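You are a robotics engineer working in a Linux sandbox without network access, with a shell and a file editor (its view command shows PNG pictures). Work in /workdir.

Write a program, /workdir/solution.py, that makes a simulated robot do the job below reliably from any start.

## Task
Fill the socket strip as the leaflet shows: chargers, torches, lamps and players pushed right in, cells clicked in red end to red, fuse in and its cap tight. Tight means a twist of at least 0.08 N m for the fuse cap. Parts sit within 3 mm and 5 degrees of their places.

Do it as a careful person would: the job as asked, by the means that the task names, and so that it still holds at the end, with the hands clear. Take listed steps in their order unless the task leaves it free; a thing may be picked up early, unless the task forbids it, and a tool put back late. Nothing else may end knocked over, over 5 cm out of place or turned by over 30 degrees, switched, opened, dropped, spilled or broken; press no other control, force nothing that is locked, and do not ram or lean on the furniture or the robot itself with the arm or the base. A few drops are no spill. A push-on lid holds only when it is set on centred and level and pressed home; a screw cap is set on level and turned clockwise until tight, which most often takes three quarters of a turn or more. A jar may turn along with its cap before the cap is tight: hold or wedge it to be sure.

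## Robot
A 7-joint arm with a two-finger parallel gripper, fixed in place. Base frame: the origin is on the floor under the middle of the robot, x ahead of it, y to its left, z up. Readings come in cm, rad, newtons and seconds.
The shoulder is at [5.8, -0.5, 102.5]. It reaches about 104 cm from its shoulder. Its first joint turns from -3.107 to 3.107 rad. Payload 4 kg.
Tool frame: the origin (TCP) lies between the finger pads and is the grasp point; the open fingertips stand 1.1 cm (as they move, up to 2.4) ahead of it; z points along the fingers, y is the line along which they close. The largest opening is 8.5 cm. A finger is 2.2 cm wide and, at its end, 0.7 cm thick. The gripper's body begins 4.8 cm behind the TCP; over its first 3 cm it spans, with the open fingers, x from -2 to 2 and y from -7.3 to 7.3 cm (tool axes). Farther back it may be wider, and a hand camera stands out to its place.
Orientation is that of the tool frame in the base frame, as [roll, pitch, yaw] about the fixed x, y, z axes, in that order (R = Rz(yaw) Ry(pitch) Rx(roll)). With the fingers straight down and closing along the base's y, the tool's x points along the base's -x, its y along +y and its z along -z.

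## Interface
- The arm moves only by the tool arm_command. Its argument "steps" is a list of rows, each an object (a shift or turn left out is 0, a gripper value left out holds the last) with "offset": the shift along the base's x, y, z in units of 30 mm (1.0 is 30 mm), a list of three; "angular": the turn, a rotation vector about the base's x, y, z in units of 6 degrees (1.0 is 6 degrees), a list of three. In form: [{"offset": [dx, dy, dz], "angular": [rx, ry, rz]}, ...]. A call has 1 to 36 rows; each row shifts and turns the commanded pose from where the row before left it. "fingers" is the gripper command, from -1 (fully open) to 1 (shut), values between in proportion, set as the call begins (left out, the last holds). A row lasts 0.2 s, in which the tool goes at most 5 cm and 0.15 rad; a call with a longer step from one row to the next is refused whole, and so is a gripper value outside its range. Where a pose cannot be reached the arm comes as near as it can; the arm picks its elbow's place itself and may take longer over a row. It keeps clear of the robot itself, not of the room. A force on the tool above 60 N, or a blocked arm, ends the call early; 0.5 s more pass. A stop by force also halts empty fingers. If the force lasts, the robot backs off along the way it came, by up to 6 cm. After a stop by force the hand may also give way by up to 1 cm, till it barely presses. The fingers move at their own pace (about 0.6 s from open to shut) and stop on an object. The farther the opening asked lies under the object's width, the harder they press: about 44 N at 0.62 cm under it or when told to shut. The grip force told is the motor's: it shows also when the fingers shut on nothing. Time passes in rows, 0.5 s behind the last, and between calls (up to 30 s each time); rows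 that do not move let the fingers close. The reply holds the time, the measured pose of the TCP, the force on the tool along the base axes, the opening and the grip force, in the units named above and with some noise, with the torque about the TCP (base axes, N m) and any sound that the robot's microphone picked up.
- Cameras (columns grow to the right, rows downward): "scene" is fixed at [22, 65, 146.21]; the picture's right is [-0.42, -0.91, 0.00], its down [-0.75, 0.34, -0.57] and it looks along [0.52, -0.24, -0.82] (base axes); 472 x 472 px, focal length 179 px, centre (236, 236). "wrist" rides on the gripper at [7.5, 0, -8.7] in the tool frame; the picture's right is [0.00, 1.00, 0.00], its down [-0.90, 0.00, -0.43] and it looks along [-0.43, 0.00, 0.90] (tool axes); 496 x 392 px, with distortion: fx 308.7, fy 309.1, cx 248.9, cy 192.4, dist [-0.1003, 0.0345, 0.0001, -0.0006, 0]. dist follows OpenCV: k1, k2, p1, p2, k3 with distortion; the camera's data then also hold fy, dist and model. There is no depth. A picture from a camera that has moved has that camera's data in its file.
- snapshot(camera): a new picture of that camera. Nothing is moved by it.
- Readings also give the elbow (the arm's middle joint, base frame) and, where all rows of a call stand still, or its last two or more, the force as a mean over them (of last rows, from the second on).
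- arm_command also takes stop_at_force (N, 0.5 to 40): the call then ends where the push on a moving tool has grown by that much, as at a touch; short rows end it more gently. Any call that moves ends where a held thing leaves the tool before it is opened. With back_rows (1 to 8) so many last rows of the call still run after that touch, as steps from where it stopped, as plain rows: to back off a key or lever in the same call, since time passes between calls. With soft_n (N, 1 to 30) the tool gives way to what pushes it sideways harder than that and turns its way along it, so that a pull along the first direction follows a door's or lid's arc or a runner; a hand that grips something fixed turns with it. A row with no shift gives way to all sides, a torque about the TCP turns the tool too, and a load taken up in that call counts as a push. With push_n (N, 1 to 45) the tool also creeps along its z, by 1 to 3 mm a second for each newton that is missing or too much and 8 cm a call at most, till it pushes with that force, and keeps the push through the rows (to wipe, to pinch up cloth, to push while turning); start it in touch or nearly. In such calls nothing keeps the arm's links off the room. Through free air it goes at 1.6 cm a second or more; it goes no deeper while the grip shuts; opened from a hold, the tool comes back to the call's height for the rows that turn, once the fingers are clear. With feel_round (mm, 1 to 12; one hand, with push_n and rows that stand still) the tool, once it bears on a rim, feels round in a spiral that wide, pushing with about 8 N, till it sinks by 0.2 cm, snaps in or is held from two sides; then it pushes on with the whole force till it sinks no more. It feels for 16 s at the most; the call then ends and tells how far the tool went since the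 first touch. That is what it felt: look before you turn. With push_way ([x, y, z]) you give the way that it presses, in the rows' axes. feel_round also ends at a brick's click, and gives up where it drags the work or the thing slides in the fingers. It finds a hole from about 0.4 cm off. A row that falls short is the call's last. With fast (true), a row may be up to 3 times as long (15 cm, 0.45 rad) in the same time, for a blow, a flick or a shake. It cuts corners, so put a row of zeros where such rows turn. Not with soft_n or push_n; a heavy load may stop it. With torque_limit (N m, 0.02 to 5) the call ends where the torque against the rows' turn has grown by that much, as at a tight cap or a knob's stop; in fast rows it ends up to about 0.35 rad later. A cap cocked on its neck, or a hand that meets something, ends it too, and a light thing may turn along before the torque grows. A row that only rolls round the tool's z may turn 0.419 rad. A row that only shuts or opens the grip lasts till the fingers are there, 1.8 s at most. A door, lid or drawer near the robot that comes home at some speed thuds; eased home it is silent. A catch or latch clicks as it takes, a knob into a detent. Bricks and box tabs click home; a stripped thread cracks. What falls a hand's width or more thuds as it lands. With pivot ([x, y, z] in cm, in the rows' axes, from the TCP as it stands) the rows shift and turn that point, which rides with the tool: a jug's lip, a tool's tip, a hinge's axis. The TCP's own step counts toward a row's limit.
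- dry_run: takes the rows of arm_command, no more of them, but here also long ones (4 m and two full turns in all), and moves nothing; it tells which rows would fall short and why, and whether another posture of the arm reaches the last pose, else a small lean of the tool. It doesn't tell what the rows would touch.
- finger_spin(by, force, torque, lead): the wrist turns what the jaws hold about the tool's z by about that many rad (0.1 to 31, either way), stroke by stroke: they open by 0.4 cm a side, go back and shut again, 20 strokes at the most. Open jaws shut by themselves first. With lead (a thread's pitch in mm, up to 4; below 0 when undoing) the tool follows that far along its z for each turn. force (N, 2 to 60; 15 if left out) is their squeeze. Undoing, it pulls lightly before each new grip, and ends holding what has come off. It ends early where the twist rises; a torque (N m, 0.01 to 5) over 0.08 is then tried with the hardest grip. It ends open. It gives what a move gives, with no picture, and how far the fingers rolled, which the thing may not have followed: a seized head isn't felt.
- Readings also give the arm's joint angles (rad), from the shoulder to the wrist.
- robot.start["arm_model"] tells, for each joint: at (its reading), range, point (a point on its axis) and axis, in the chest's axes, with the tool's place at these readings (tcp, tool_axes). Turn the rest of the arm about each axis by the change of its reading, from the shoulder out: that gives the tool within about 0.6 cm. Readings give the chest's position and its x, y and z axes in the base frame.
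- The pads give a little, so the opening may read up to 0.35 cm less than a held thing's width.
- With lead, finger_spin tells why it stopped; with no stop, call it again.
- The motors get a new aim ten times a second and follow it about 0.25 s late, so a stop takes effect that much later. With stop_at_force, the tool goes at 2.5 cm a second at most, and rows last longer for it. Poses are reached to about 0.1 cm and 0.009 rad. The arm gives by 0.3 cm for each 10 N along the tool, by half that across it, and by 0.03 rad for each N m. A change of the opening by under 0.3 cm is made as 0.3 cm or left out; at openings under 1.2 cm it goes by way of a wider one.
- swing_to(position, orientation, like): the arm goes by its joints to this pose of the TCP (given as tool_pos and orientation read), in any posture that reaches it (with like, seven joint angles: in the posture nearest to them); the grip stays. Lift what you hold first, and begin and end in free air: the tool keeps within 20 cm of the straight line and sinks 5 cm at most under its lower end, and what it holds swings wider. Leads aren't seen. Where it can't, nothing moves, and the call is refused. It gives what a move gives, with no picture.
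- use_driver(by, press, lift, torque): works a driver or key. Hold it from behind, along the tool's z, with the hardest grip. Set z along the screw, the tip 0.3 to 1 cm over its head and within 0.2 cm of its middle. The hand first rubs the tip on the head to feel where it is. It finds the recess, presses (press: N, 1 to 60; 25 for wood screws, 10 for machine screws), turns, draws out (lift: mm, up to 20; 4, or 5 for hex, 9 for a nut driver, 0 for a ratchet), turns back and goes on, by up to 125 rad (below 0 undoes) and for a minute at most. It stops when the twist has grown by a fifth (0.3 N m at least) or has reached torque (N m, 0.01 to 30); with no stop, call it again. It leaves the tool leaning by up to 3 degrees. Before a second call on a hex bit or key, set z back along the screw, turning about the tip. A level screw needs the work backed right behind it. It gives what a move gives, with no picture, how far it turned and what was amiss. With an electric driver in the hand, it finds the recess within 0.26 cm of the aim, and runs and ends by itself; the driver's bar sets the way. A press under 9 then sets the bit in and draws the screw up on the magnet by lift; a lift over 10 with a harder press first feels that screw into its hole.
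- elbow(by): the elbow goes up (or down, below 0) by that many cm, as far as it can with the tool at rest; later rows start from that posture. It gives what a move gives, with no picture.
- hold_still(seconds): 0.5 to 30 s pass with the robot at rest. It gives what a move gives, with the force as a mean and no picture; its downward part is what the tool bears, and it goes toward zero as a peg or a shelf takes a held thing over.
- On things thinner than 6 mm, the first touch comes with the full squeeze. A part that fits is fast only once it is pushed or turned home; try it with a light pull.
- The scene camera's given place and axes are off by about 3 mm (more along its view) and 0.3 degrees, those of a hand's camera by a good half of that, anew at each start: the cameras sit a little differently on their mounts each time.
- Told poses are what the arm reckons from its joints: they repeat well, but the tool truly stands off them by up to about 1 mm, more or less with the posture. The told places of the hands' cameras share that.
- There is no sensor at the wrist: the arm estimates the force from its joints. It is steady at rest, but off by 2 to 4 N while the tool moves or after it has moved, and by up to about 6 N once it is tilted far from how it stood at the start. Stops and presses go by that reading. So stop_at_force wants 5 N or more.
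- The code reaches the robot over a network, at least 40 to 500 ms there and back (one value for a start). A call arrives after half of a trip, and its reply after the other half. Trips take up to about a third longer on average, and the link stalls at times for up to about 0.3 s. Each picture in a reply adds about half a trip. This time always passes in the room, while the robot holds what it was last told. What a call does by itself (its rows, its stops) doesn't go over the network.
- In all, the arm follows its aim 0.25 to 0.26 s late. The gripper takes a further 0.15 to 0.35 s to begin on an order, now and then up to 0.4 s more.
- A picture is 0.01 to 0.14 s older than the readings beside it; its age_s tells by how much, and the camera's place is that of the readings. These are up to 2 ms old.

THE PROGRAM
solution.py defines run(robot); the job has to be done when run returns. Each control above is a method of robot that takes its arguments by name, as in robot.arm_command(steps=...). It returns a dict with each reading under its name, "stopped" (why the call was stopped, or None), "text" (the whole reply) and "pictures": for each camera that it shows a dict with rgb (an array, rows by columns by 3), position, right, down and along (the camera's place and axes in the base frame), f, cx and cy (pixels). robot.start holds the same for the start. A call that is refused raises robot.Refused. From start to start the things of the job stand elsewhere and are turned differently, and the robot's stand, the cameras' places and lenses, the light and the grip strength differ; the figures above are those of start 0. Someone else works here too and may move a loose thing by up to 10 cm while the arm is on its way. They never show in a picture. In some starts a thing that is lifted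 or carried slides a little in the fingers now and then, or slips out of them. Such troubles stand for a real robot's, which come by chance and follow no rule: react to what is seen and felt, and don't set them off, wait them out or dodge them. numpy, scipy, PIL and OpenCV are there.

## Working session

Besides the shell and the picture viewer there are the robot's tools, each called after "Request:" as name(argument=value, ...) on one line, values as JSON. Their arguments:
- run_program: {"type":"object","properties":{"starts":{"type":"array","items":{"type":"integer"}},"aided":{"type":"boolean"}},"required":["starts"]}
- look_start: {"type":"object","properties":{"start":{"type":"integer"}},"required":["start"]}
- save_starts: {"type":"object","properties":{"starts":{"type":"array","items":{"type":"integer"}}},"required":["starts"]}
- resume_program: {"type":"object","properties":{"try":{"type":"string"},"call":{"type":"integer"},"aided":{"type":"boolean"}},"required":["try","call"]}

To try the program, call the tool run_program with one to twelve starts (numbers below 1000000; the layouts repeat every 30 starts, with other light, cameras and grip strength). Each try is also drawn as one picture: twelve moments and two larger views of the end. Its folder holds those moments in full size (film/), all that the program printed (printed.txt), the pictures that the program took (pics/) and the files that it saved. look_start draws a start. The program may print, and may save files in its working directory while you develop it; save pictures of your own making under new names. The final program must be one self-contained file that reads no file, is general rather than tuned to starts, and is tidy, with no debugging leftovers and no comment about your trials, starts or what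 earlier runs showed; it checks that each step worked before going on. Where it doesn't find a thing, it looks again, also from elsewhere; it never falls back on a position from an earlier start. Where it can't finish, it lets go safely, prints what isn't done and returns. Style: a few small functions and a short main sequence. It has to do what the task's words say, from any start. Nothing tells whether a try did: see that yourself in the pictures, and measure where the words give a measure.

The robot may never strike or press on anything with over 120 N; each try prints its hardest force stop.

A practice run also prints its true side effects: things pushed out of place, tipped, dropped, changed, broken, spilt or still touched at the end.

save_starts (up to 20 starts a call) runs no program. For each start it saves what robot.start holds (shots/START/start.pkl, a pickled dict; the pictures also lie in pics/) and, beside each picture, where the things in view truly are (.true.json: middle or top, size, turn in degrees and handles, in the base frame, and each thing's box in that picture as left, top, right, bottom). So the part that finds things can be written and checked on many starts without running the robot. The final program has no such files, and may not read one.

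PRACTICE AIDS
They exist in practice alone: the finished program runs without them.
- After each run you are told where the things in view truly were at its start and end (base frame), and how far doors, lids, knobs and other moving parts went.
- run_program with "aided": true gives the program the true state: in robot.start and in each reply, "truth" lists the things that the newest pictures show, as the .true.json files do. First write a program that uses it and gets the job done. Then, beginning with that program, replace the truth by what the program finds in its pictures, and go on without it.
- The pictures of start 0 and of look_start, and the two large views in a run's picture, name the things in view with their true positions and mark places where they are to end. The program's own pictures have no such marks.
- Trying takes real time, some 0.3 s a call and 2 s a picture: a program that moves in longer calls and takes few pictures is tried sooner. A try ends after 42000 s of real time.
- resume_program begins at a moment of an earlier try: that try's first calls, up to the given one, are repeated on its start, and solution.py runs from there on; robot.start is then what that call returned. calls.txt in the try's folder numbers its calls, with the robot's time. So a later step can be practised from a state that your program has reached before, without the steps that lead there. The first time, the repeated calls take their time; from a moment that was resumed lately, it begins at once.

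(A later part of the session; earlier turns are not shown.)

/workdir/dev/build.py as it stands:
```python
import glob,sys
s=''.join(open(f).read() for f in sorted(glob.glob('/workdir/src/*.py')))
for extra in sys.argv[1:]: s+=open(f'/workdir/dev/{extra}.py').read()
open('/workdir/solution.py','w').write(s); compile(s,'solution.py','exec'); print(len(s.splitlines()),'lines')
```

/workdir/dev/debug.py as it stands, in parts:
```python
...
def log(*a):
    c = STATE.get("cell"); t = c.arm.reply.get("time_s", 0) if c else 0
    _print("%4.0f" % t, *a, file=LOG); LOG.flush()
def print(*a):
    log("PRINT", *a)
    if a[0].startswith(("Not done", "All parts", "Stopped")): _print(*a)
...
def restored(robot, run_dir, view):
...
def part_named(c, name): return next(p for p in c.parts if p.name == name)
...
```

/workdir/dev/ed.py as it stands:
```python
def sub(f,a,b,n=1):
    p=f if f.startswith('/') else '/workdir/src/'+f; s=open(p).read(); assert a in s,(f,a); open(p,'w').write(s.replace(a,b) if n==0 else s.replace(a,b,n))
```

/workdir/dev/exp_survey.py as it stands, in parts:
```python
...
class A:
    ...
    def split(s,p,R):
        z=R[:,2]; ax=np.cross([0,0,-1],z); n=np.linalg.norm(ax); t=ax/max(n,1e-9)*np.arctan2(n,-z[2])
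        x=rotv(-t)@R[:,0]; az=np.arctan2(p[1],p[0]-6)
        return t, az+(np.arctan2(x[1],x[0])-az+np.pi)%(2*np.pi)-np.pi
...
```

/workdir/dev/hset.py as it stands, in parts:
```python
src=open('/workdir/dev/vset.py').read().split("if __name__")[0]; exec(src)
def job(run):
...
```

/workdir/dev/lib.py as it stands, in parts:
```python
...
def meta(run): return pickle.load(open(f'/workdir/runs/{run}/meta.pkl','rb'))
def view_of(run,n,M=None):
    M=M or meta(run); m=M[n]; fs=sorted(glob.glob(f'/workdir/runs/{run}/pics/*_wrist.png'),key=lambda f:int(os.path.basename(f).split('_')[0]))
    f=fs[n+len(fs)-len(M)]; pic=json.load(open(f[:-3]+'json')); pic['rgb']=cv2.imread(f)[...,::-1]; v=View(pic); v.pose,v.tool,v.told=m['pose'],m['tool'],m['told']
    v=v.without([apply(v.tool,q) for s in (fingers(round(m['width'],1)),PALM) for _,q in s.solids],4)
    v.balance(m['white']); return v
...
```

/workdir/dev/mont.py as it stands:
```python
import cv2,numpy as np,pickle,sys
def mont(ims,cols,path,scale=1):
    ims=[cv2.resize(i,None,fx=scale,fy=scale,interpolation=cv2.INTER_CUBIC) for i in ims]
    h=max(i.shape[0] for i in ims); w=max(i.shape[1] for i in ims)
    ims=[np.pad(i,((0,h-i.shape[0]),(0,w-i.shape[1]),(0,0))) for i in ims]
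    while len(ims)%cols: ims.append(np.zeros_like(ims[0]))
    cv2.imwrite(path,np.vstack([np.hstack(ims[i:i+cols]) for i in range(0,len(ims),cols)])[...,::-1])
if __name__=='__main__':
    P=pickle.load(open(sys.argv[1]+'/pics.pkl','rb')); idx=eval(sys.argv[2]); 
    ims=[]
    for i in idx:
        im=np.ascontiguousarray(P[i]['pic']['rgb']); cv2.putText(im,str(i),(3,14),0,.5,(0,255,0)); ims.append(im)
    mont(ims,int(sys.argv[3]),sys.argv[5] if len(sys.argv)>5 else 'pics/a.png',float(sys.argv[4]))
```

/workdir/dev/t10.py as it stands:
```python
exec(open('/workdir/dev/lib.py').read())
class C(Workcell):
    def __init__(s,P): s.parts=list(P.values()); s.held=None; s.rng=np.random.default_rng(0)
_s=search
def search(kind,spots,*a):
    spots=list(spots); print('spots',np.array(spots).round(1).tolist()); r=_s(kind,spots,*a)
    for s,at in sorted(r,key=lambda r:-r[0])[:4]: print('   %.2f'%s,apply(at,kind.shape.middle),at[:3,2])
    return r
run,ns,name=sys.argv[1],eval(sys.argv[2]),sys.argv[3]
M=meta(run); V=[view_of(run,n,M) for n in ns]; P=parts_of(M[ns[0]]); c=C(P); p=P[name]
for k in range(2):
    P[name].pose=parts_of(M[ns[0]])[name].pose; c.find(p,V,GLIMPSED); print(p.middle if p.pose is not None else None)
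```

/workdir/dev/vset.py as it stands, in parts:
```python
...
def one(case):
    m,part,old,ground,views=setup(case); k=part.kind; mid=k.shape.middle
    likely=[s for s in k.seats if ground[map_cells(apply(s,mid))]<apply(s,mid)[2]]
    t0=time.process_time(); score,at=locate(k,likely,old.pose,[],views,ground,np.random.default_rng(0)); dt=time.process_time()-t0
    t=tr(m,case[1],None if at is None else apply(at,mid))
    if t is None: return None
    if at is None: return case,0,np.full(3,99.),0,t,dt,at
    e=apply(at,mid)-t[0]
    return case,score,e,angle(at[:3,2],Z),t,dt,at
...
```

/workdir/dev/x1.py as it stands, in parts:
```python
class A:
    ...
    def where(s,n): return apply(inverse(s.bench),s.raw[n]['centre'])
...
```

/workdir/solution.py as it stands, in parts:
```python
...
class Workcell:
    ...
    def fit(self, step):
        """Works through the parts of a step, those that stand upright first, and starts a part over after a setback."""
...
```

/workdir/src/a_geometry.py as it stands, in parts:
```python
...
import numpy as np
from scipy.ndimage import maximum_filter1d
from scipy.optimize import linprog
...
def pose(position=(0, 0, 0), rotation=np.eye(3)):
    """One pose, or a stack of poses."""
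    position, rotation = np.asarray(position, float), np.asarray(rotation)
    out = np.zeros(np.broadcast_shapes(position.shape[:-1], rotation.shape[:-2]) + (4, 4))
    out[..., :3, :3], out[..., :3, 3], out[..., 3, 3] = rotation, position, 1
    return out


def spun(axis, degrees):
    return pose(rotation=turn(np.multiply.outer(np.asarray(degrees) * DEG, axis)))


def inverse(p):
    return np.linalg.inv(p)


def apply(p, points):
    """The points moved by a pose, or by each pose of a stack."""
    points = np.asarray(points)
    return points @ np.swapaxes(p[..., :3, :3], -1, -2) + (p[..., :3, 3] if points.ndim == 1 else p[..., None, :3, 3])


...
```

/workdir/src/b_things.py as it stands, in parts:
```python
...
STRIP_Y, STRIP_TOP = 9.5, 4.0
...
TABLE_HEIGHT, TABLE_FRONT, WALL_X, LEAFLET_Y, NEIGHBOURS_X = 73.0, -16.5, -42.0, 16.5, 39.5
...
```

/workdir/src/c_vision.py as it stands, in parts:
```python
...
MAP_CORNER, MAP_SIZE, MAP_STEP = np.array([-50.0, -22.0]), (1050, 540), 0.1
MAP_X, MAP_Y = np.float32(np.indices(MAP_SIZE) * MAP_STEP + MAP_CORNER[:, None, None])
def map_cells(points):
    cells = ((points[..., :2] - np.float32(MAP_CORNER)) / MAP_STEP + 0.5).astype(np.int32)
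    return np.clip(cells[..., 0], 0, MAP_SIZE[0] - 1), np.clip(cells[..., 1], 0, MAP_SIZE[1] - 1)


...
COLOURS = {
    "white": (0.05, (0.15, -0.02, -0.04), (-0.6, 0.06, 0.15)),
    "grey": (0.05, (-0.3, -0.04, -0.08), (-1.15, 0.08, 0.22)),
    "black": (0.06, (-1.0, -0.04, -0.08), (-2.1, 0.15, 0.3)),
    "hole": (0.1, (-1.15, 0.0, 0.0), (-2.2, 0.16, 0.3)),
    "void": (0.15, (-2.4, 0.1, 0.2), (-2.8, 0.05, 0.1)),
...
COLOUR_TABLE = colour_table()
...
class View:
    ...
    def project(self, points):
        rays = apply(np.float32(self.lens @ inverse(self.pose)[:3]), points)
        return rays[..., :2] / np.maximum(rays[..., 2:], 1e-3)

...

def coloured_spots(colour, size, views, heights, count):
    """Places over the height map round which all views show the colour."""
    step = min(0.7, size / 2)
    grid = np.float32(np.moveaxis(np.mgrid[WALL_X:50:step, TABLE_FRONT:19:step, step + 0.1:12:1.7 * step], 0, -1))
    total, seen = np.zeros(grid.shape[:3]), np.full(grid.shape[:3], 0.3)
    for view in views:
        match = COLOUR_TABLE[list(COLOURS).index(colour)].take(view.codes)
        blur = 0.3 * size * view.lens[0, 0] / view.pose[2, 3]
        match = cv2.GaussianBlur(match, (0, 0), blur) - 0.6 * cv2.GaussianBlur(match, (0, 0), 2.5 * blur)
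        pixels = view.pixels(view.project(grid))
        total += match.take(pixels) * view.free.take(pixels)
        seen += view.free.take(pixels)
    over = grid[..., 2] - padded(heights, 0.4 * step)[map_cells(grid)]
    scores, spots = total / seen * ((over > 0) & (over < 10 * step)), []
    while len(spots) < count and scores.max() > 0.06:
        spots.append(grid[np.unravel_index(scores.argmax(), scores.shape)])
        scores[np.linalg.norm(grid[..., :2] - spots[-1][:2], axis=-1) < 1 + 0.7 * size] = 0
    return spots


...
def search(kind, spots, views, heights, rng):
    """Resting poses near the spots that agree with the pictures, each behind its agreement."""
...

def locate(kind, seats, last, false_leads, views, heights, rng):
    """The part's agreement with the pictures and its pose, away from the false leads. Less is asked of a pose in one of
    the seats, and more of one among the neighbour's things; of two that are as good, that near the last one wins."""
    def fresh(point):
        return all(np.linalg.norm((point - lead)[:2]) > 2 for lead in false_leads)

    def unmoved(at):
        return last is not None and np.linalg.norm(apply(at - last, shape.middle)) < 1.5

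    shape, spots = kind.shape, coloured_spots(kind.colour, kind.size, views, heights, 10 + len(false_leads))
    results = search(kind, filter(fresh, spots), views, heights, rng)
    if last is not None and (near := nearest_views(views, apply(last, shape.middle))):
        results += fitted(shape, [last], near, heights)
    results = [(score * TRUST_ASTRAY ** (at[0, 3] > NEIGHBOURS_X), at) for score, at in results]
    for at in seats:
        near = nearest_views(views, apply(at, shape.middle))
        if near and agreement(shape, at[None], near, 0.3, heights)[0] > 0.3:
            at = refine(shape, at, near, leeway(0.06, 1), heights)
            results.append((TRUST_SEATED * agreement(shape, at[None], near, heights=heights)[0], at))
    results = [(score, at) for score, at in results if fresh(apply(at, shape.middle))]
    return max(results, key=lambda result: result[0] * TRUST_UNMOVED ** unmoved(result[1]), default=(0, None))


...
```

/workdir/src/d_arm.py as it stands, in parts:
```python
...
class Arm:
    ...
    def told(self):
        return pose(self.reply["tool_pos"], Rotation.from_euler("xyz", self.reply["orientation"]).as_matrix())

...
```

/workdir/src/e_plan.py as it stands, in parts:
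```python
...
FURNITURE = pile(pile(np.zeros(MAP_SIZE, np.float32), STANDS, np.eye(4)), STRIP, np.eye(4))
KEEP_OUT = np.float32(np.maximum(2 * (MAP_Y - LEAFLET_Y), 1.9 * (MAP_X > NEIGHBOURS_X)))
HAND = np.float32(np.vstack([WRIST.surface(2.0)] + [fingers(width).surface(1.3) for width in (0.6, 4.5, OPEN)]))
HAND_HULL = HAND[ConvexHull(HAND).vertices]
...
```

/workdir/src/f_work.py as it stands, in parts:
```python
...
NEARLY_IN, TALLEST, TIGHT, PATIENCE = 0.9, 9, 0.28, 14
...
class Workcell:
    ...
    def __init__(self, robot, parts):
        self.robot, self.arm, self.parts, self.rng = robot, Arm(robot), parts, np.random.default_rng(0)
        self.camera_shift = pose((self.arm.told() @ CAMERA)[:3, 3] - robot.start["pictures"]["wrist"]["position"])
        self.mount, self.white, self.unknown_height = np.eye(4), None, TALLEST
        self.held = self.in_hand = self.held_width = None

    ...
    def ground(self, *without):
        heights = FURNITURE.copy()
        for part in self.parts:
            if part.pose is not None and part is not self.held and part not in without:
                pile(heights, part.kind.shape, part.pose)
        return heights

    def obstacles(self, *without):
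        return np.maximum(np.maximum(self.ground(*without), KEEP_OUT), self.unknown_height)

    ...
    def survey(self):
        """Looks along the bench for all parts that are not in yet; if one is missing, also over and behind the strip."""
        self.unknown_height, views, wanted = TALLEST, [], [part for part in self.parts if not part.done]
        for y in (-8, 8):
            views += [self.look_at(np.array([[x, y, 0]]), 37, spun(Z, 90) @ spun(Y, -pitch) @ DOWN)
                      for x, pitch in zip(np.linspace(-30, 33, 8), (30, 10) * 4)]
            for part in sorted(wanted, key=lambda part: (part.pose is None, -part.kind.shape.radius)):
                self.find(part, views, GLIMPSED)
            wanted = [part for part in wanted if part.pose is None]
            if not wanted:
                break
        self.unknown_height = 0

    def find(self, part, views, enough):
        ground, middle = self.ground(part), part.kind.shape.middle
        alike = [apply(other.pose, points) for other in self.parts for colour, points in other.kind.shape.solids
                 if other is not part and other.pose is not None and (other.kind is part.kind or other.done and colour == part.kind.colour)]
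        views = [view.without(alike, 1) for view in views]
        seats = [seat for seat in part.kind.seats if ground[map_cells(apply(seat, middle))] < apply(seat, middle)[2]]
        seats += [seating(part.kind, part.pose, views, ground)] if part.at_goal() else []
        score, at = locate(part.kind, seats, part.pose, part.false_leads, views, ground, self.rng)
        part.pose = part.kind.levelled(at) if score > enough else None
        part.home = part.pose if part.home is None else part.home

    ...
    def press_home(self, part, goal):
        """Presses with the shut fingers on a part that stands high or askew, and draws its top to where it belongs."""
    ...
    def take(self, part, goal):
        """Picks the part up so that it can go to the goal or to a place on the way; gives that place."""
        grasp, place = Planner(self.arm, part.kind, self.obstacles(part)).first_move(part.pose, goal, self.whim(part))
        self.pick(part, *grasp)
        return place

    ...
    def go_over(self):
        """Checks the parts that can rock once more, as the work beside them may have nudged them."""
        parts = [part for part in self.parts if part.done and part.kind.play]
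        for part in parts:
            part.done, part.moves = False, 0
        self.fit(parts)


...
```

View /workdir/pics/a.png

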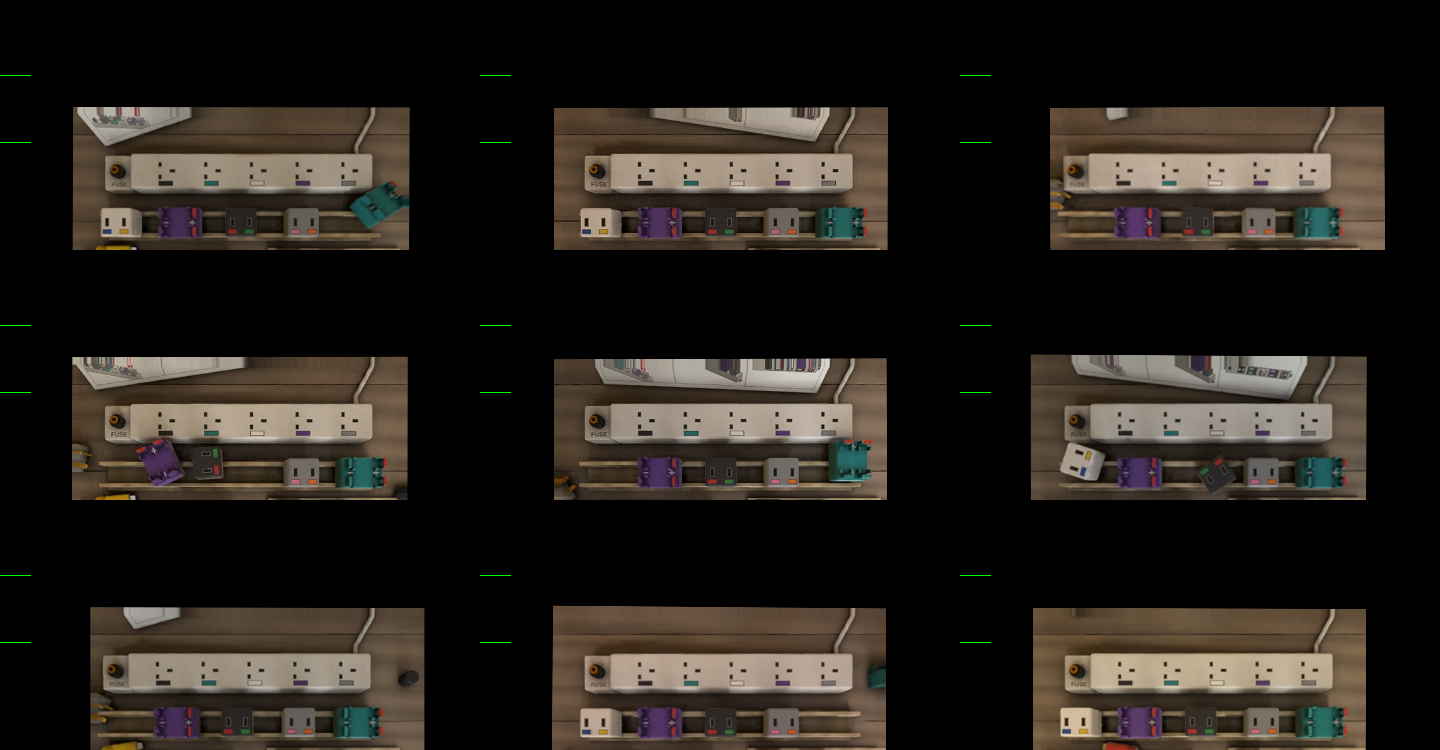

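```bash
cd /workdir && cat > dev/drops.py <<'E'
exec(open('/workdir/dev/lib.py').read())
import re
for run in sys.argv[1:]:
    try: M=meta(run)
    except Exception: continue
    B=inverse(M[-1]['bench']); L=open(f'/workdir/runs/{run}/log.txt').read().splitlines()
    for i,l in enumerate(L):
        g=re.search(r'PRINT (.*?): it slipped',l)
        if not g: continue
        name=g[1]; v=[int(x[1]) for x in (re.search(r'view (\d+)',k) for k in L[:i]) if x][-1]
        key="rechargeable" if name.startswith("cell") else name if name=="fuse cap" else name.split()[0]
        get=lambda m:[(apply(B,t['centre']),t['tilt']) for t in m['truth'] or [] if (t['name']=='fuse' if name=='fuse' else t['name'].startswith(key))]
        before=get(M[v]); after=[(c,t) for c,t in get(M[min(v+8,len(M)-1)]) if all(np.linalg.norm(c-b)>.3 for b,_ in before)]
        print(run,name,'last seen',M[v]['tool'][:3,3].round(0),'->',[(c.round(1).tolist(),t) for c,t in after])
E
python dev/drops.py $(ls runs | grep -E "^0(17|18|19|2[0-7])")
```

```text
017_start1 teal charger last seen [-13.   9.  11.] -> []
019_start2 yellow torch last seen [21.  9. 18.] -> []
019_start3 cell 1 last seen [ 3. 10. 11.] -> [([2.6, 0.2, 1.2], 100)]
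019_start3 pink player last seen [-26.  -9.  11.] -> [([8.0, -0.9, 4.0], 41)]
019_start3 yellow torch last seen [34. -1.  4.] -> [([34.5, -1.7, 0.8], 85)]
019_start6 black charger last seen [-22.   9.  10.] -> []
019_start6 yellow torch last seen [-6. -9. 10.] -> [([-13.7, -8.4, 2.2], 90)]
019_start6 yellow torch last seen [-6. -9. 10.] -> [([-13.7, -8.4, 2.2], 90)]
019_start8 cell 4 last seen [11.  8. 13.] -> [([11.2, 8.0, 7.5], 32)]
019_start8 cell 4 last seen [11.  8. 13.] -> [([11.2, 8.0, 7.5], 32)]
023_start2 fuse cap last seen [-22.   9.  10.] -> [([-22.2, 9.5, 5.4], 0)]
023_start2 fuse cap last seen [-22.   9.  10.] -> [([-22.2, 9.5, 5.4], 0)]
023_start6 white charger last seen [-21.  -0.   9.] -> [([-20.1, -4.7, 3.8], 135)]
023_start6 grey charger last seen [10. -0.  9.] -> [([23.7, 0.2, 5.1], 135)]
023_start6 cell 2 last seen [18. -6.  6.] -> [([14.4, 0.4, 1.2], 58)]
027_start1 cell 4 last seen [  9. -11.   6.] -> [([11.2, 11.0, 7.5], 9), ([9.5, -3.2, 3.0], 71)]
027_start3 purple charger last seen [-10.   0.   9.] -> [([-12.7, 0.1, 3.9], 0)]
027_start3 cell 2 last seen [18. -6.  6.] -> []
027_start4 red torch last seen [35. -3.  5.] -> [([16.7, 5.0, 1.0], 89)]
027_start7 cell 4 last seen [ 18. -10.   6.] -> [([16.5, -6.4, 1.9], 41)]
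```

```bash
cd /workdir && cat > dev/x.py <<'E'
def run(robot):
    c, steps = restored(robot, "027_start1", 81); a = c.arm
    try:
        c.held = None; part_named(c, "cell 4").pose = None; part_named(c, "cell 4").home = pose([9.4, -10.8, 2])
        c.fit(steps[3]); c.fit(steps[4][:2])
        p = part_named(c, "blue player"); goal = p.pose
        for tilt in (spun(X, 6), spun(Y, 6)):
            p.pose = goal @ tilt; c.press_home(p, goal); p.pose = goal
            c.go_over()
    except Exception: log(traceback.format_exc())
E
python dev/build.py debug x
```

```text
1793 lines
```

Request:
resume_program(try="027_start1", call=354, aided=true)

```text
start 1: the program ran to its end; ended at 1069 s after 142 calls; force stops 0; side effects: none; picture: runs/030_start1/film.png
truly, at the start (base frame, cm): fuse middle [62.9, 11.3, 75.1], turned -45.0 degrees; black usb charger middle [51.7, 34.5, 76.7], turned -45.0 degrees; red usb torch middle [36.0, 38.2, 77.1], turned -45.0 degrees; green usb lamp middle [25.4, 48.8, 77.7], turned -45.0 degrees; teal cell charger middle [66.4, 19.9, 76.9], turned -45.0 degrees; rechargeable cell middle [53.9, 23.5, 74.9], turned -45.0 degrees; rechargeable cell middle [50.7, 20.3, 74.9], turned 135.0 degrees; white usb charger middle [37.0, 49.2, 76.7], turned -45.0 degrees; blue usb player middle [39.6, 34.7, 76.9], turned -45.0 degrees; yellow usb torch middle [23.7, 44.7, 73.8], turned 117.0 degrees; purple cell charger middle [44.3, 41.9, 76.9], turned -45.0 degrees; rechargeable cell middle [59.8, 17.4, 74.9], turned 135.0 degrees; rechargeable cell middle [56.8, 14.4, 74.9], turned -45.0 degrees; grey usb charger middle [59.1, 27.2, 76.7], turned -45.0 degrees; pink usb player middle [43.1, 31.1, 76.9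], turned -45.0 degrees; orange usb lamp middle [32.5, 41.7, 77.7], turned -45.0 degrees
truly, at the end (base frame, cm): black usb charger middle [49.0, 50.7, 77.7], turned -45.0 degrees; red usb torch middle [48.0, 51.7, 83.2], turned -45.0 degrees; green usb lamp middle [25.4, 48.8, 77.7], turned -45.0 degrees; teal cell charger middle [54.7, 45.0, 77.9], turned -45.0 degrees; rechargeable cell middle [67.4, 34.5, 80.5], turned -45.0 degrees; rechargeable cell middle [65.3, 32.4, 80.6], turned -45.0 degrees; white usb charger middle [60.6, 39.1, 77.7], turned -45.0 degrees; blue usb player middle [59.5, 40.3, 83.0], turned -45.0 degrees; yellow usb torch middle [23.7, 44.7, 73.8], turned 117.0 degrees; purple cell charger middle [66.3, 33.4, 77.9], turned -45.0 degrees; rechargeable cell middle [55.8, 46.1, 80.6], turned -45.0 degrees; rechargeable cell middle [53.7, 44.0, 80.6], turned -45.0 degrees; grey usb charger middle [72.2, 27.5, 77.8], turned -45.0 degrees; pink usb player middle [43.1, 31.1, 76.9], turned -45.0 degrees; orange usb lamp middle [32.5, 41.7, 77.7], turned -45.0 degrees; fuse cap middle [42.6, 57.1, 78.1], turned 138.0 degrees
```

```bash
cd /workdir && cat runs/030_start1/log.txt | grep -v "glimpse\| tap " | sed 's/  */ /g' | cut -c1-150
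```

```text
 776 == FIT cell 4 #0 view -1
 776 == SURVEY #0
 825 find cell 4 0.56 at [ 9.49 -3.15 2.99] tilt 154 err [-0.02 0.05 -0.01] true tilt 71 views [8, 9]
 825 plan [10.34 -5.09 4.12] lean 55 slant 7 yaw -79 w 1.4 askew 0 -> goal 0.3s
 836 in_view 0.72 cell 4 at [ 9.49 -3.15 2.99] tilt 154 err [-0.02 0.05 -0.01] true tilt 71 view 10
 844 lower True off [-0.03 0.03 -0.01] 0.3 F -0.5 J [-0.09 0.99 -0.12 1.97 -1.77 0.82 -0.33]
 848 hold 0.50 best 0.50 at -0.1 w 1.4 at [ 9.52 -3.19 6.9 ] tilt 154 err [ 0. 0.01 -0. ] true tilt 71 view 11
 855 hold 0.54 best 0.54 at -0.1 w 1.4 at [11.08 7.95 10.35] tilt 90 err [-0. -0.02 -0.05] true tilt 57 view 12
 855 put [10.93 8. 9.84] lean 10 slant 0 yaw 0
 862 lower False off [0.05 0.07 0.54] 0.5 F -0.1 J [ 0.76 1.07 0.52 0.84 -0.3 1.25 -1.19]
 863 #37 arm_command z 9.92 F [-0.7, -0.6, 5.2] Tz -0.03 w 1.4 {'heard': 'snap'}
 866 press 10.38/6 9.92/5 end 9.91/0 snap
 878 find cell 4 0.95 at [11.09 8.03 7.52] tilt 90 err [-0.07 -0.01 -0.08] true tilt 57 views [13, 14]
 878 confirmed cell 4 at [11.08 8. 7.47] tilt 90 err [-0.08 -0.04 -0.13] true tilt 57
 878 == FIT blue player #45 view 14
 886 find blue player 0.86 at [-8.63 -8.51 3.95] tilt 0 err [ 0.04 -0.03 0.05] true tilt 0 views [15, 16]
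 886 plan [-8.64 -8.52 6.31] lean 0 slant 0 yaw 180 w 2.5 askew 0 -> goal 0.4s
 895 in_view 0.60 blue player at [-8.63 -8.51 3.95] tilt 0 err [ 0.04 -0.03 0.05] true tilt 0 view 17
 903 lower True off [ 0.01 -0.01 0. ] 0.2 F -0.2 J [ 0.59 0.75 -0.33 1.71 0.34 0.74 1.27]
 906 hold 0.51 best 0.51 at 0.0 w 2.48 at [-8.64 -8.47 6.38] tilt 0 err [ 0.02 0. -0.02] true tilt 0 view 18
 911 hold 0.57 best 0.57 at 0.0 w 2.48 at [ 1.64 9.52 12.47] tilt 0 err [ 0.03 -0.02 -0.03] true tilt 0 view 19
 911 put [ 1.65 9.5 12.33] lean 0 slant 0 yaw -180
 916 lower False off [0.04 0.09 0.78] 0.1 F -0.1 J [ 0.53 1.07 -0.36 0.73 0.32 1.38 1.59]
 928 #70 arm_command z 12.31 F [0.8, -0.9, 8.4] Tz -0.03 w 2.48 {'heard': 'snap'}
 931 press 12.83/10 12.31/8 end 12.31/-1 snap
 942 find blue player 0.82 at [1.64 9.48 9.97] tilt 0 err [-0.04 0.02 -0.03] true tilt 0 views [20, 21]
 942 confirmed blue player at [1.64 9.5 9.95] tilt 0 err [-0.04 0.03 -0.05] true tilt 0
 942 == FIT red torch #78 view 21
 951 find red torch 0.83 at [-13.64 -8.57 4.12] tilt 1 err [ 0.04 -0.02 0.02] true tilt 0 views [22, 23]
 951 plan [-13.66 -8.54 6.3 ] lean 1 slant -1 yaw -179 w 2.1 askew 0 -> goal 0.5s
 956 in_view 0.55 red torch at [-13.64 -8.57 4.12] tilt 1 err [ 0.04 -0.02 0.02] true tilt 0 view 24
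 963 lower True off [-0.01 0.09 -0.05] 0.5 F -0.4 J [ 0.67 0.78 -0.39 1.66 0.4 0.8 1.13]
 967 hold 0.60 best 0.60 at -0.1 w 2.04 at [-13.7 -8.45 6.65] tilt 1 err [ 0.06 0.02 -0.05] true tilt 1 view 25
 971 hold 0.64 best 0.64 at -0.1 w 2.04 at [-14.86 9.56 12.61] tilt 0 err [-0. 0.07 -0.1 ] true tilt 0 view 26
 971 put [-14.77 9.5 12.28] lean 0 slant 0 yaw 180
 976 lower False off [ 0.09 -0. 0.67] 0.5 F 1.3 J [ 0.76 1.06 -0.41 0.77 0.36 1.36 1.32]
 988 #102 arm_command z 12.25 F [-0.4, -3.2, 11.8] Tz 0.17 w 2.04 {'heard': 'snap'}
 991 press 12.70/9 12.25/12 end 12.25/2 snap
1002 find red torch 0.91 at [-14.77 9.52 10.16] tilt 0 err [-0.05 0.03 -0.04] true tilt 0 views [27, 28]
1002 confirmed red torch at [-14.76 9.5 10.15] tilt 0 err [-0.04 0.01 -0.05] true tilt 0
1002 PRESS HOME blue player [0. 0. 0. 6. 0. 0.]
1016 lower False off [-0.02 0.06 0.9 ] 0.1 F -1.3 J [ 0.61 1.02 -0.09 0.71 0.08 1.41 0.11]
1023 == FIT blue player #118 view 28
1028 find blue player 0.78 at [1.69 9.58 9.97] tilt 2 err [ 0.01 -0.03 -0.03] true tilt 2 views [29, 30]
1028 confirmed blue player at [1.64 9.5 9.95] tilt 0 err [-0.04 -0.11 -0.05] true tilt 2
1028 == FIT red torch #122 view 30
1036 find red torch 0.84 at [-14.75 9.51 10.17] tilt 1 err [-0.02 0.02 -0.03] true tilt 0 views [31, 32]
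1036 confirmed red torch at [-14.76 9.5 10.15] tilt 0 err [-0.04 0.01 -0.05] true tilt 0
1036 PRESS HOME blue player [0. 0. 0. 0. 6. 0.]
1048 lower False off [0.07 0.03 1.03] 0.3 F 0.1 J [ 0.61 1.03 -0.09 0.69 0.07 1.43 0.12]
1055 == FIT blue player #134 view 32
1061 find blue player 0.75 at [1.5 9.52 9.99] tilt 3 err [ 0.03 -0.02 -0.01] true tilt 3 views [33, 34]
1061 confirmed blue player at [1.64 9.5 9.95] tilt 0 err [ 0.17 -0.04 -0.05] true tilt 3
1061 == FIT red torch #138 view 34
1068 find red torch 0.85 at [-14.76 9.52 10.16] tilt 1 err [-0.04 0.03 -0.04] true tilt 0 views [35, 36]
1068 confirmed red torch at [-14.76 9.5 10.15] tilt 0 err [-0.04 0.01 -0.05] true tilt 0
```

```bash
cd /workdir && python - <<'E'
exec(open('/workdir/dev/lib.py').read())
for run in ['027_start0','027_start1','027_start3','027_start4','027_start5','027_start7','023_start2','023_start6','023_start8','023_start9']:
    M=meta(run); m=M[-1]; B=inverse(m['bench']); T=[t for t in m['truth'] if t['name']=='leaflet']
    if T: t=T[0]; print(run,apply(B,t['centre']),round(t['yaw']-np.degrees(np.arctan2(m['bench'][1,0],m['bench'][0,0]))),{k:v for k,v in t.items() if k not in('centre','name','yaw','box')})
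    print('    ',[(t['name'],apply(B,t['centre']).round().tolist()) for t in m['truth'] if not any(k in t['name'] for k in ('usb','cell','fuse','leaflet'))])
E
sed -n 80,194p src/a_geometry.py | grep -n "def \|class " ; cat src/cb_bench.py
```

```text
     []
027_start1 [-0.62 29.2  13.3 ] -9 {'size': [42.0, 19.3, 26.5], 'tilt': 0, 'foot_top_z': [73.0, 99.5]}
     [('hanger arm', [39.0, 13.0, 1.0])]
     []
     []
     []
     []
     []
     []
023_start8 [-5.91 33.95 13.29] 7 {'size': [42.0, 19.3, 26.5], 'tilt': 0, 'foot_top_z': [73.0, 99.5]}
     [('hanger arm', [39.0, 13.0, 1.0])]
     []
8:def box(x, y, size_x, size_y, z0, z1, rounding=0.0):
16:def rod(*rings, x=0.0, y=0.0):
22:def mark(x, y, size_x, size_y, z):
26:class Shape:
29:    def __init__(self, *solids):
39:    def distance(self, points):
44:    def hides(self, points, eye):
54:    def surface(self, spacing):
67:    def edges(self):
82:    def skin(self):
95:    def outline(self, eye):
109:    def faces(self, eye):


# ---------------------------------------------------------------- finding the bench

@lru_cache(maxsize=None)
def bench_pattern(spacing):
    """Points on and round the strip and the stands, and how bright they are."""
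    heights, tones = np.zeros(MAP_SIZE, np.float32), np.full(MAP_SIZE, -1.0, np.float32)
    for shape in (STANDS, STRIP):
        pile(heights, shape, np.eye(4), tones)
    points = np.moveaxis(np.mgrid[-33:35:spacing, -14.6:17:spacing, 0:1], 0, -1).reshape(-1, 3)
    points = points[abs(points[:, 1]) > 2.5]
    points[:, 2] = padded(heights, 0.2)[map_cells(points)] - 0.2
    return np.float32(points), cv2.GaussianBlur(tones, (0, 0), 0.4 * spacing / MAP_STEP)[map_cells(points)]


def bench_likeness(benches, view, spacing):
    """How well the brightness in the picture follows the bench's pattern, for each pose of the bench."""
    points, tones = bench_pattern(spacing)
    blur = 0.4 * spacing * view.lens[0, 0] / (view.pose[2, 3] - TABLE_HEIGHT)
    light, scores = cv2.GaussianBlur(np.sqrt(view.rgb[..., 2]), (0, 0), blur), []
    light -= 0.8 * cv2.GaussianBlur(light, (0, 0), blur * 12 / spacing)
    for chunk in np.array_split(np.float32(benches), len(benches) // 1000 + 1):
        pixels = view.pixels(view.project(apply(chunk, points)))
        free = np.float32(view.free.take(pixels))
        seen, wanted = ((values - (values * free).sum(1, keepdims=True) / (free.sum(1, keepdims=True) + 1e-6)) * free
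                        for values in (light.take(pixels), tones))
        scores.append((seen * wanted).mean(1) / np.sqrt((seen ** 2).mean(1) + 0.1) / tones.std())
    return np.concatenate(scores)


def likely_bench(view, rng):
    """Where the view, posed in the base frame, looks most like a bench that faces the robot, and how much."""
    around, away, askew = np.mgrid[-180:180:2.5, 35:85:2.0, -48:49:6.0].reshape(3, -1)
    benches = spun(Z, around) @ pose(np.outer(away, Y) + TABLE_HEIGHT * Z) @ spun(Z, askew)
    scores = bench_likeness(benches, view, 2.0)
    for play, spacing in ((1.3, 1.5), (1.0, 1.0), (0.5, 1.0), (0.2, 0.5), (0.08, 0.5)):
        changes = nudged(np.eye(4), np.zeros(3), rng.normal(size=(20, 40, 6)) * play * [3, 0.8, 0, 0, 0, 0.025])
        benches = (benches[np.argsort(-scores)[:20], None] @ changes).reshape(-1, 4, 4)
        scores = bench_likeness(benches, view, spacing)
    return benches[scores.argmax()], scores.max()


def strip_white(view):
    points = np.moveaxis(np.mgrid[-18:22:0.5, STRIP_Y - 1.5:STRIP_Y + 2.5:0.5, STRIP_TOP:5], 0, -1).reshape(-1, 3)
    return np.median(view.rgb.reshape(-1, 3)[view.pixels(view.project(points[view.shows(points)]))], axis=0)


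def calibrated(views, bench, mount):
    """The bench's pose and the camera's true seat on its mount that bring the strip's edges onto those in the
    views, and the share of the edges that then fit."""
    stiffness, drift = np.zeros((12, 12)), np.zeros(12)
    stiffness[:6, :6], stiffness[6:, 6:] = leeway(np.array([1, 1, 0.002]), np.array([0.02, 0.02, 2])), leeway(0.2, 0.3)
    for reach in (8, 6, 4, 3, 2, 1.5, 1.5):
        rows, misses = [], []
        for view in views:
            view.pose = inverse(bench) @ view.told @ mount
            points, miss, gain = edge_misses(STRIP if reach > 3 else STRIP_MARKS, np.eye(4), view, reach, None)
            own = twist_rows(points, gain, view.pose[:3, 3]) @ np.kron(np.eye(2), view.pose[:3, :3])
            rows.append(np.hstack([twist_rows(points, gain, np.zeros(3)), -own]))
            misses.append(miss)
        change = robust_solve(np.vstack(rows), np.concatenate(misses), 0.4 * reach, stiffness, drift)
        bench, mount = (p @ nudged(np.eye(4), np.zeros(3), c) for p, c in ((bench, change[:6]), (mount, change[6:])))
        drift += change
    for view in views:
        view.pose = inverse(bench) @ view.told @ mount
    return bench, mount, (abs(np.concatenate(misses)) < 0.6).mean()
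```

```bash
cd /workdir && python - <<'E'
import sys; sys.path.insert(0,'dev')
from ed import sub
open('src/cb_bench.py','a').write('''

def leaflet_foot(views):
    """For each x of the height map: the y at which the views no longer show the table but the leaflet's pale sheet."""
    floor = np.stack([MAP_X, MAP_Y, 0 * MAP_X], axis=-1)
    pale, seen = np.full(MAP_SIZE, 0.01), np.full(MAP_SIZE, 0.01)
    for view in views:
        pixels = view.pixels(view.project(floor))
        pale += COLOUR_TABLE[list(COLOURS).index("white")].take(view.codes.take(pixels)) * view.free.take(pixels)
        seen += view.free.take(pixels)
    sheet = cv2.blur(np.float32(pale / seen > 0.4) * (MAP_Y > LEAFLET_Y - 2), (41, 61)) > 0.45
    foot = np.where(sheet, MAP_Y, MAP_Y.max()).min(1)
    return (minimum_filter1d(foot, 61) - 1).clip(LEAFLET_Y)[:, None]
''')
sub('a_geometry.py','import maximum_filter1d','import maximum_filter1d, minimum_filter1d')
E
cat > dev/t11.py <<'E'
exec(open('/workdir/dev/lib.py').read())
ims=[]; s=5
for run in sys.argv[1:]:
    M=meta(run); m=M[10]; B=inverse(m['bench']); V=[]
    for n in (0,1):
        M[n]['white']=m['white']; v=view_of(run,n,M); v.pose=B@v.told@m['mount']; V.append(v)
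    xs,ys=np.meshgrid(np.arange(-48,48,1/s),np.arange(35,5,-1/s)); v=V[0]
    im=np.uint8(cv2.remap(v.rgb,np.float32(v.project(np.stack([xs,ys,0*xs],-1))),None,cv2.INTER_LINEAR).clip(0,255))
    t=time.time(); f=leaflet_foot(V)
    for x,y in zip(MAP_X[::4,0],f[::4,0]): cv2.circle(im,(int((x+48)*s),int((35-y)*s)),0,(0,255,0))
    ims.append(im)
print(time.time()-t); mont(ims,3,'pics/a.png')
E
python dev/t11.py 027_start0 027_start1 027_start3 027_start4 027_start5 027_start7 023_start2 023_start6 023_start8 023_start9
```

```text
0.031391143798828125
```

View /workdir/pics/a.png

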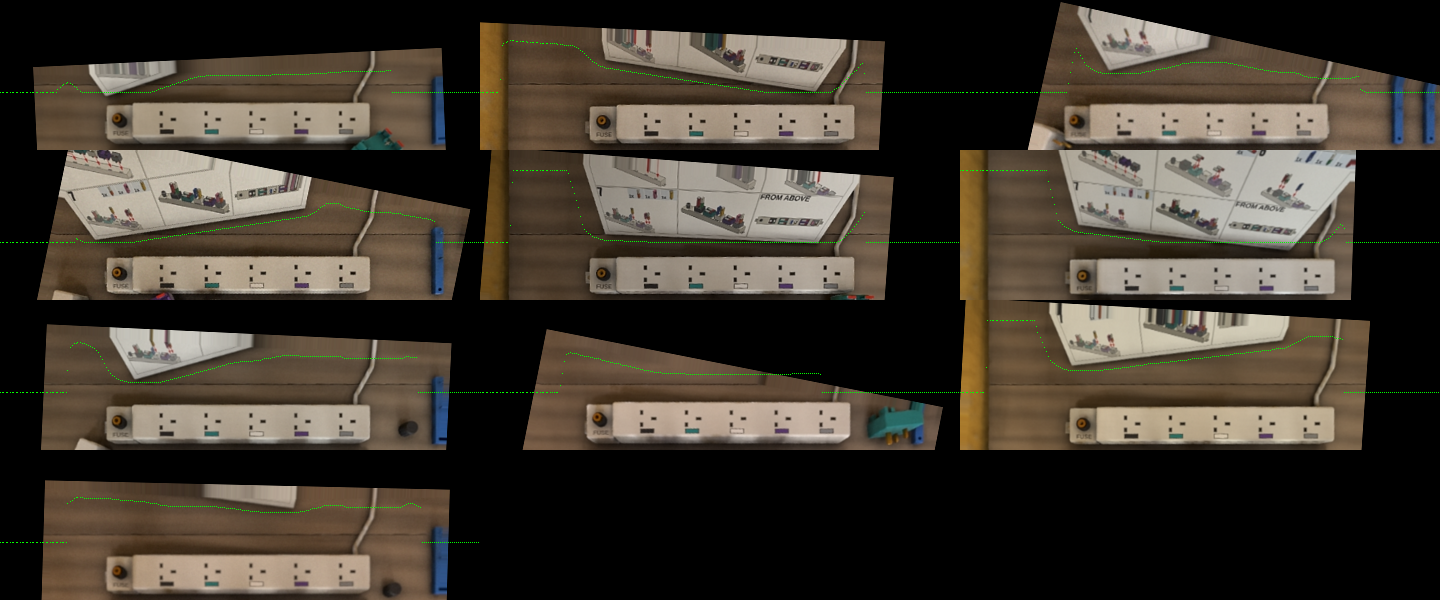

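```bash
cd /workdir && python - <<'E'
import sys; sys.path.insert(0,'dev')
from ed import sub
sub('cb_bench.py','return (minimum_filter1d(foot, 61) - 1).clip(LEAFLET_Y)[:, None]','return minimum_filter1d(foot, 31).clip(LEAFLET_Y)[:, None]')
sub('cb_bench.py','(41, 61)) > 0.45','(41, 61)) > 0.5')
sub('e_plan.py','KEEP_OUT = np.float32(np.maximum(2 * (MAP_Y - LEAFLET_Y), 1.9 * (MAP_X > NEIGHBOURS_X)))\n','NEIGHBOURS = np.float32(1.9 * (MAP_X > NEIGHBOURS_X))\n')
sub('f_work.py','np.maximum(np.maximum(self.ground(*without), KEEP_OUT), self.unknown_height)','np.max([self.ground(*without), NEIGHBOURS, 2 * (MAP_Y - self.leaflet_y)], axis=0).clip(self.unknown_height)')
sub('f_work.py','self.mount, self.white, self.unknown_height = np.eye(4), None, TALLEST','self.mount, self.white, self.unknown_height, self.leaflet_y = np.eye(4), None, TALLEST, LEAFLET_Y')
sub('f_work.py','''        for y in (-8, 8):
''','''        for y in (-8, 13):
''')
sub('f_work.py','''            for part in sorted(wanted, key''','''            self.leaflet_y = leaflet_foot(views[8:]) if y > STRIP_Y else self.leaflet_y
            for part in sorted(wanted, key''')
sub('f_work.py','''        score, at = locate(part.kind, seats, part.pose, part.false_leads, views, ground, self.rng)
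''','''        spots = coloured_spots(part.kind, views, ground, MAP_Y < self.leaflet_y + 0.5, 10 + len(part.false_leads))
        score, at = locate(part.kind, spots, seats, part.pose, part.false_leads, views, ground, self.rng)
''')
sub('c_vision.py','def locate(kind, seats, last,','def locate(kind, spots, seats, last,')
sub('c_vision.py','''    shape, spots = kind.shape, coloured_spots(kind.colour, kind.size, views, heights, 10 + len(false_leads))
    results = search(kind, filter(fresh, spots), views, heights, rng)
''','''    shape, results = kind.shape, search(kind, filter(fresh, spots), views, heights, rng)
''')
sub('c_vision.py','''def coloured_spots(colour, size, views, heights, count):
    """Places over the height map round which all views show the colour."""
    step = min(0.7, size / 2)
    grid = np.float32(np.moveaxis(np.mgrid[WALL_X:50:step, TABLE_FRONT:19:step, step + 0.1:12:1.7 * step], 0, -1))
''','''def coloured_spots(kind, views, heights, area, count):
    """Places over the height map, within the area, round which all views show the colour of such a part."""
    colour, size, step = kind.colour, kind.size, min(0.7, kind.size / 2)
    grid = np.float32(np.moveaxis(np.mgrid[WALL_X:50:step, TABLE_FRONT:MAP_Y[area].max():step, step + 0.1:12:1.7 * step], 0, -1))
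''')
sub('c_vision.py','''((over > 0) & (over < 10 * step)), []''','''((over > 0) & (over < 10 * step) & area[map_cells(grid)]), []''')
sub('/workdir/dev/vset.py','locate(k,likely,','locate(k,coloured_spots(k,views,ground,MAP_Y<17,10),likely,')
sub('/workdir/dev/t10.py','s.held=None;','s.held=None; s.leaflet_y=16.5;')
E
grep -n KEEP_OUT dev/*.py | cut -c1-120; cat dev/mc.py; python dev/t10.py 027_start1 "range(81,89)" "cell 4" | cut -c1-100
```

```text
# Monte-Carlo: can the planner get a part that lies anywhere?  mc.py NAMEREGEX first count
exec(open('/workdir/dev/ptest.py').read().rsplit("if __name__",1)[0])
def drop(c,p,rng,goal):
    k=p.kind; ground=c.ground(p)
    for _ in range(200):
        a,b=p.middle[:2],goal[:2,3]; mode=rng.integers(3)
        xy=(a+rng.normal(size=2)*5) if mode==0 else (a+(b-a)*rng.random()+rng.normal(size=2)*3) if mode==1 else b+rng.normal(size=2)*4
        if not(-40<xy[0]<38 and -15.5<xy[1]<16): continue
        at=spun(Z,rng.uniform(0,360))@k.rests[rng.integers(len(k.rests))]; at[:2,3]+=xy-apply(at,k.shape.middle)[:2]
        if 'ON' and k.twins is FLIPPED and at[2,2]>.5 or k is KINDS['fuse'] and at[2,2]>.5 or k.twins is SAME and at[2,2]>.5: continue
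        pts=apply(at,k.shape.surface(.2)); at=raised(at,(ground[map_cells(pts)]-pts[:,2]).max())
        for n in range(6):
            new=settled(k.shape,at,ground); d=abs(new-at).max(); at=new
            if d<.02: break
        else: continue
        pts=apply(at,k.shape.surface(.2))
        if (cv2.erode(ground,np.ones((3,3)))[map_cells(pts)]-pts[:,2]).max()>.1: continue
        under=ground[map_cells(pts)]; touch=pts[:,2]-under<.15
        if ((under>FURNITURE[map_cells(pts)]+.1)&touch).any() and rng.random()<.85: continue
        return k.levelled(at)
def trial(a):
    seed,pat=a; rng=np.random.default_rng(seed); i=rng.integers(30); c,steps=layout(i,0)
    names=[p for p in c.parts if re.search(pat,p.name)]; target=names[rng.integers(len(names))]
    for p in c.parts:
        goal=c.goals(p)[0]
        if p is target: break
        p.pose,p.done=goal,True
    p.pose=at=drop(c,p,rng,goal); s=''
    if at is None: return ''
    for n in range(9):
        try: (tool,_,w),place=Planner(c.arm,p.kind,c.obstacles(p)).first_move(p.pose,goal,np.zeros)
        except Setback as e:
            near=sorted([o for o in c.parts if not o.done and o is not p and o.distance(p.middle)<10],key=lambda o:np.linalg.norm(o.middle-p.middle)); p.setbacks+=1
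            if near and Planner(c.arm,p.kind,c.obstacles(p,*near)).can_take(p.pose): near[0].pose=None; s+=' ROOM'; continue
            why='noonward' if Planner(c.arm,p.kind,c.obstacles(p)).can_take(p.pose) else 'nograsp'; t0=time.process_time()
            try: a,b=Planner(c.arm,p.kind,c.obstacles(p)).shove(p.pose,c.whim(p))
            except Setback:
                s+=' STUCK %s far%.0f'%(why,np.linalg.norm(c.arm.link.to_wrist(c.arm.bench@pose(p.middle+2*Z)@DOWN))); break
            d=(b-a)[:3,3]; s+=' SHOVE(%s %.0f,%.0f %.0fs)'%(why[:3],*d[:2],time.process_time()-t0); p.pose=pose(d-unit(d))@p.pose
            for _ in range(3): p.pose=settled(p.kind.shape,p.pose,c.ground(p))
            p.pose=p.kind.levelled(p.pose); continue
        s+=' %s>'%desc(tool)
        if np.allclose(place,goal): s+='G'; break
        s+='seat' if p.kind.is_seat(place) else 'tab'; p.pose=p.kind.levelled(place)
    return '%d L%d %s at %s axis %s %s'%(seed,i,p.name,apply(at,p.kind.shape.middle).round(1),at[:3,2].round(1),s)
if __name__=='__main__':
    with Pool(2) as pl: R=[r for r in pl.imap(trial,[(s,sys.argv[1]) for s in range(int(sys.argv[2]),int(sys.argv[2])+int(sys.argv[3]))]) if r]
    for r in R:
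        if not r.endswith('G') or len(sys.argv)>4 and 'SHOVE' in r: print(r[:200])
    print(len(R),'trials; failed',sum(not r.endswith('G') for r in R),'room',sum('ROOM' in r for r in R),'shoved',sum('SHOVE' in r for r in R),'moves',np.bincount([r.count('>') for r in R if r.endswith('G')]))
spots [[18.200000762939453, 8.0, 7.900000095367432], [-3.5, -8.100000381469727, 7.900000095367432], 
   0.71 [ 9.49 -3.15  2.94] [ 0.05 -0.44 -0.9 ]
   0.70 [ 9.49 -3.15  2.93] [ 0.05 -0.44 -0.9 ]
   0.69 [ 9.49 -3.15  2.94] [ 0.05 -0.44 -0.9 ]
   0.65 [ 9.55 -3.17  2.73] [ 0.01 -0.45 -0.89]
[ 9.49 -3.15  2.94]
spots [[18.200000762939453, 8.0, 7.900000095367432], [-3.5, -8.100000381469727, 7.900000095367432], 
   0.71 [ 9.49 -3.15  2.93] [ 0.05 -0.44 -0.9 ]
   0.71 [ 9.49 -3.15  2.94] [ 0.05 -0.44 -0.9 ]
   0.70 [ 9.49 -3.15  2.94] [ 0.05 -0.44 -0.9 ]
   0.69 [ 9.49 -3.15  2.94] [ 0.05 -0.44 -0.9 ]
[ 9.49 -3.15  2.93]
```

```bash
cd /workdir && python - <<'E'
import sys; sys.path.insert(0,'dev')
from ed import sub
sub('f_work.py','wanted = [part for part in wanted if part.pose is None]','wanted = [part for part in wanted if part.pose is None or part.false_leads]')
E
python dev/build.py debug
```

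```text
1797 lines
```

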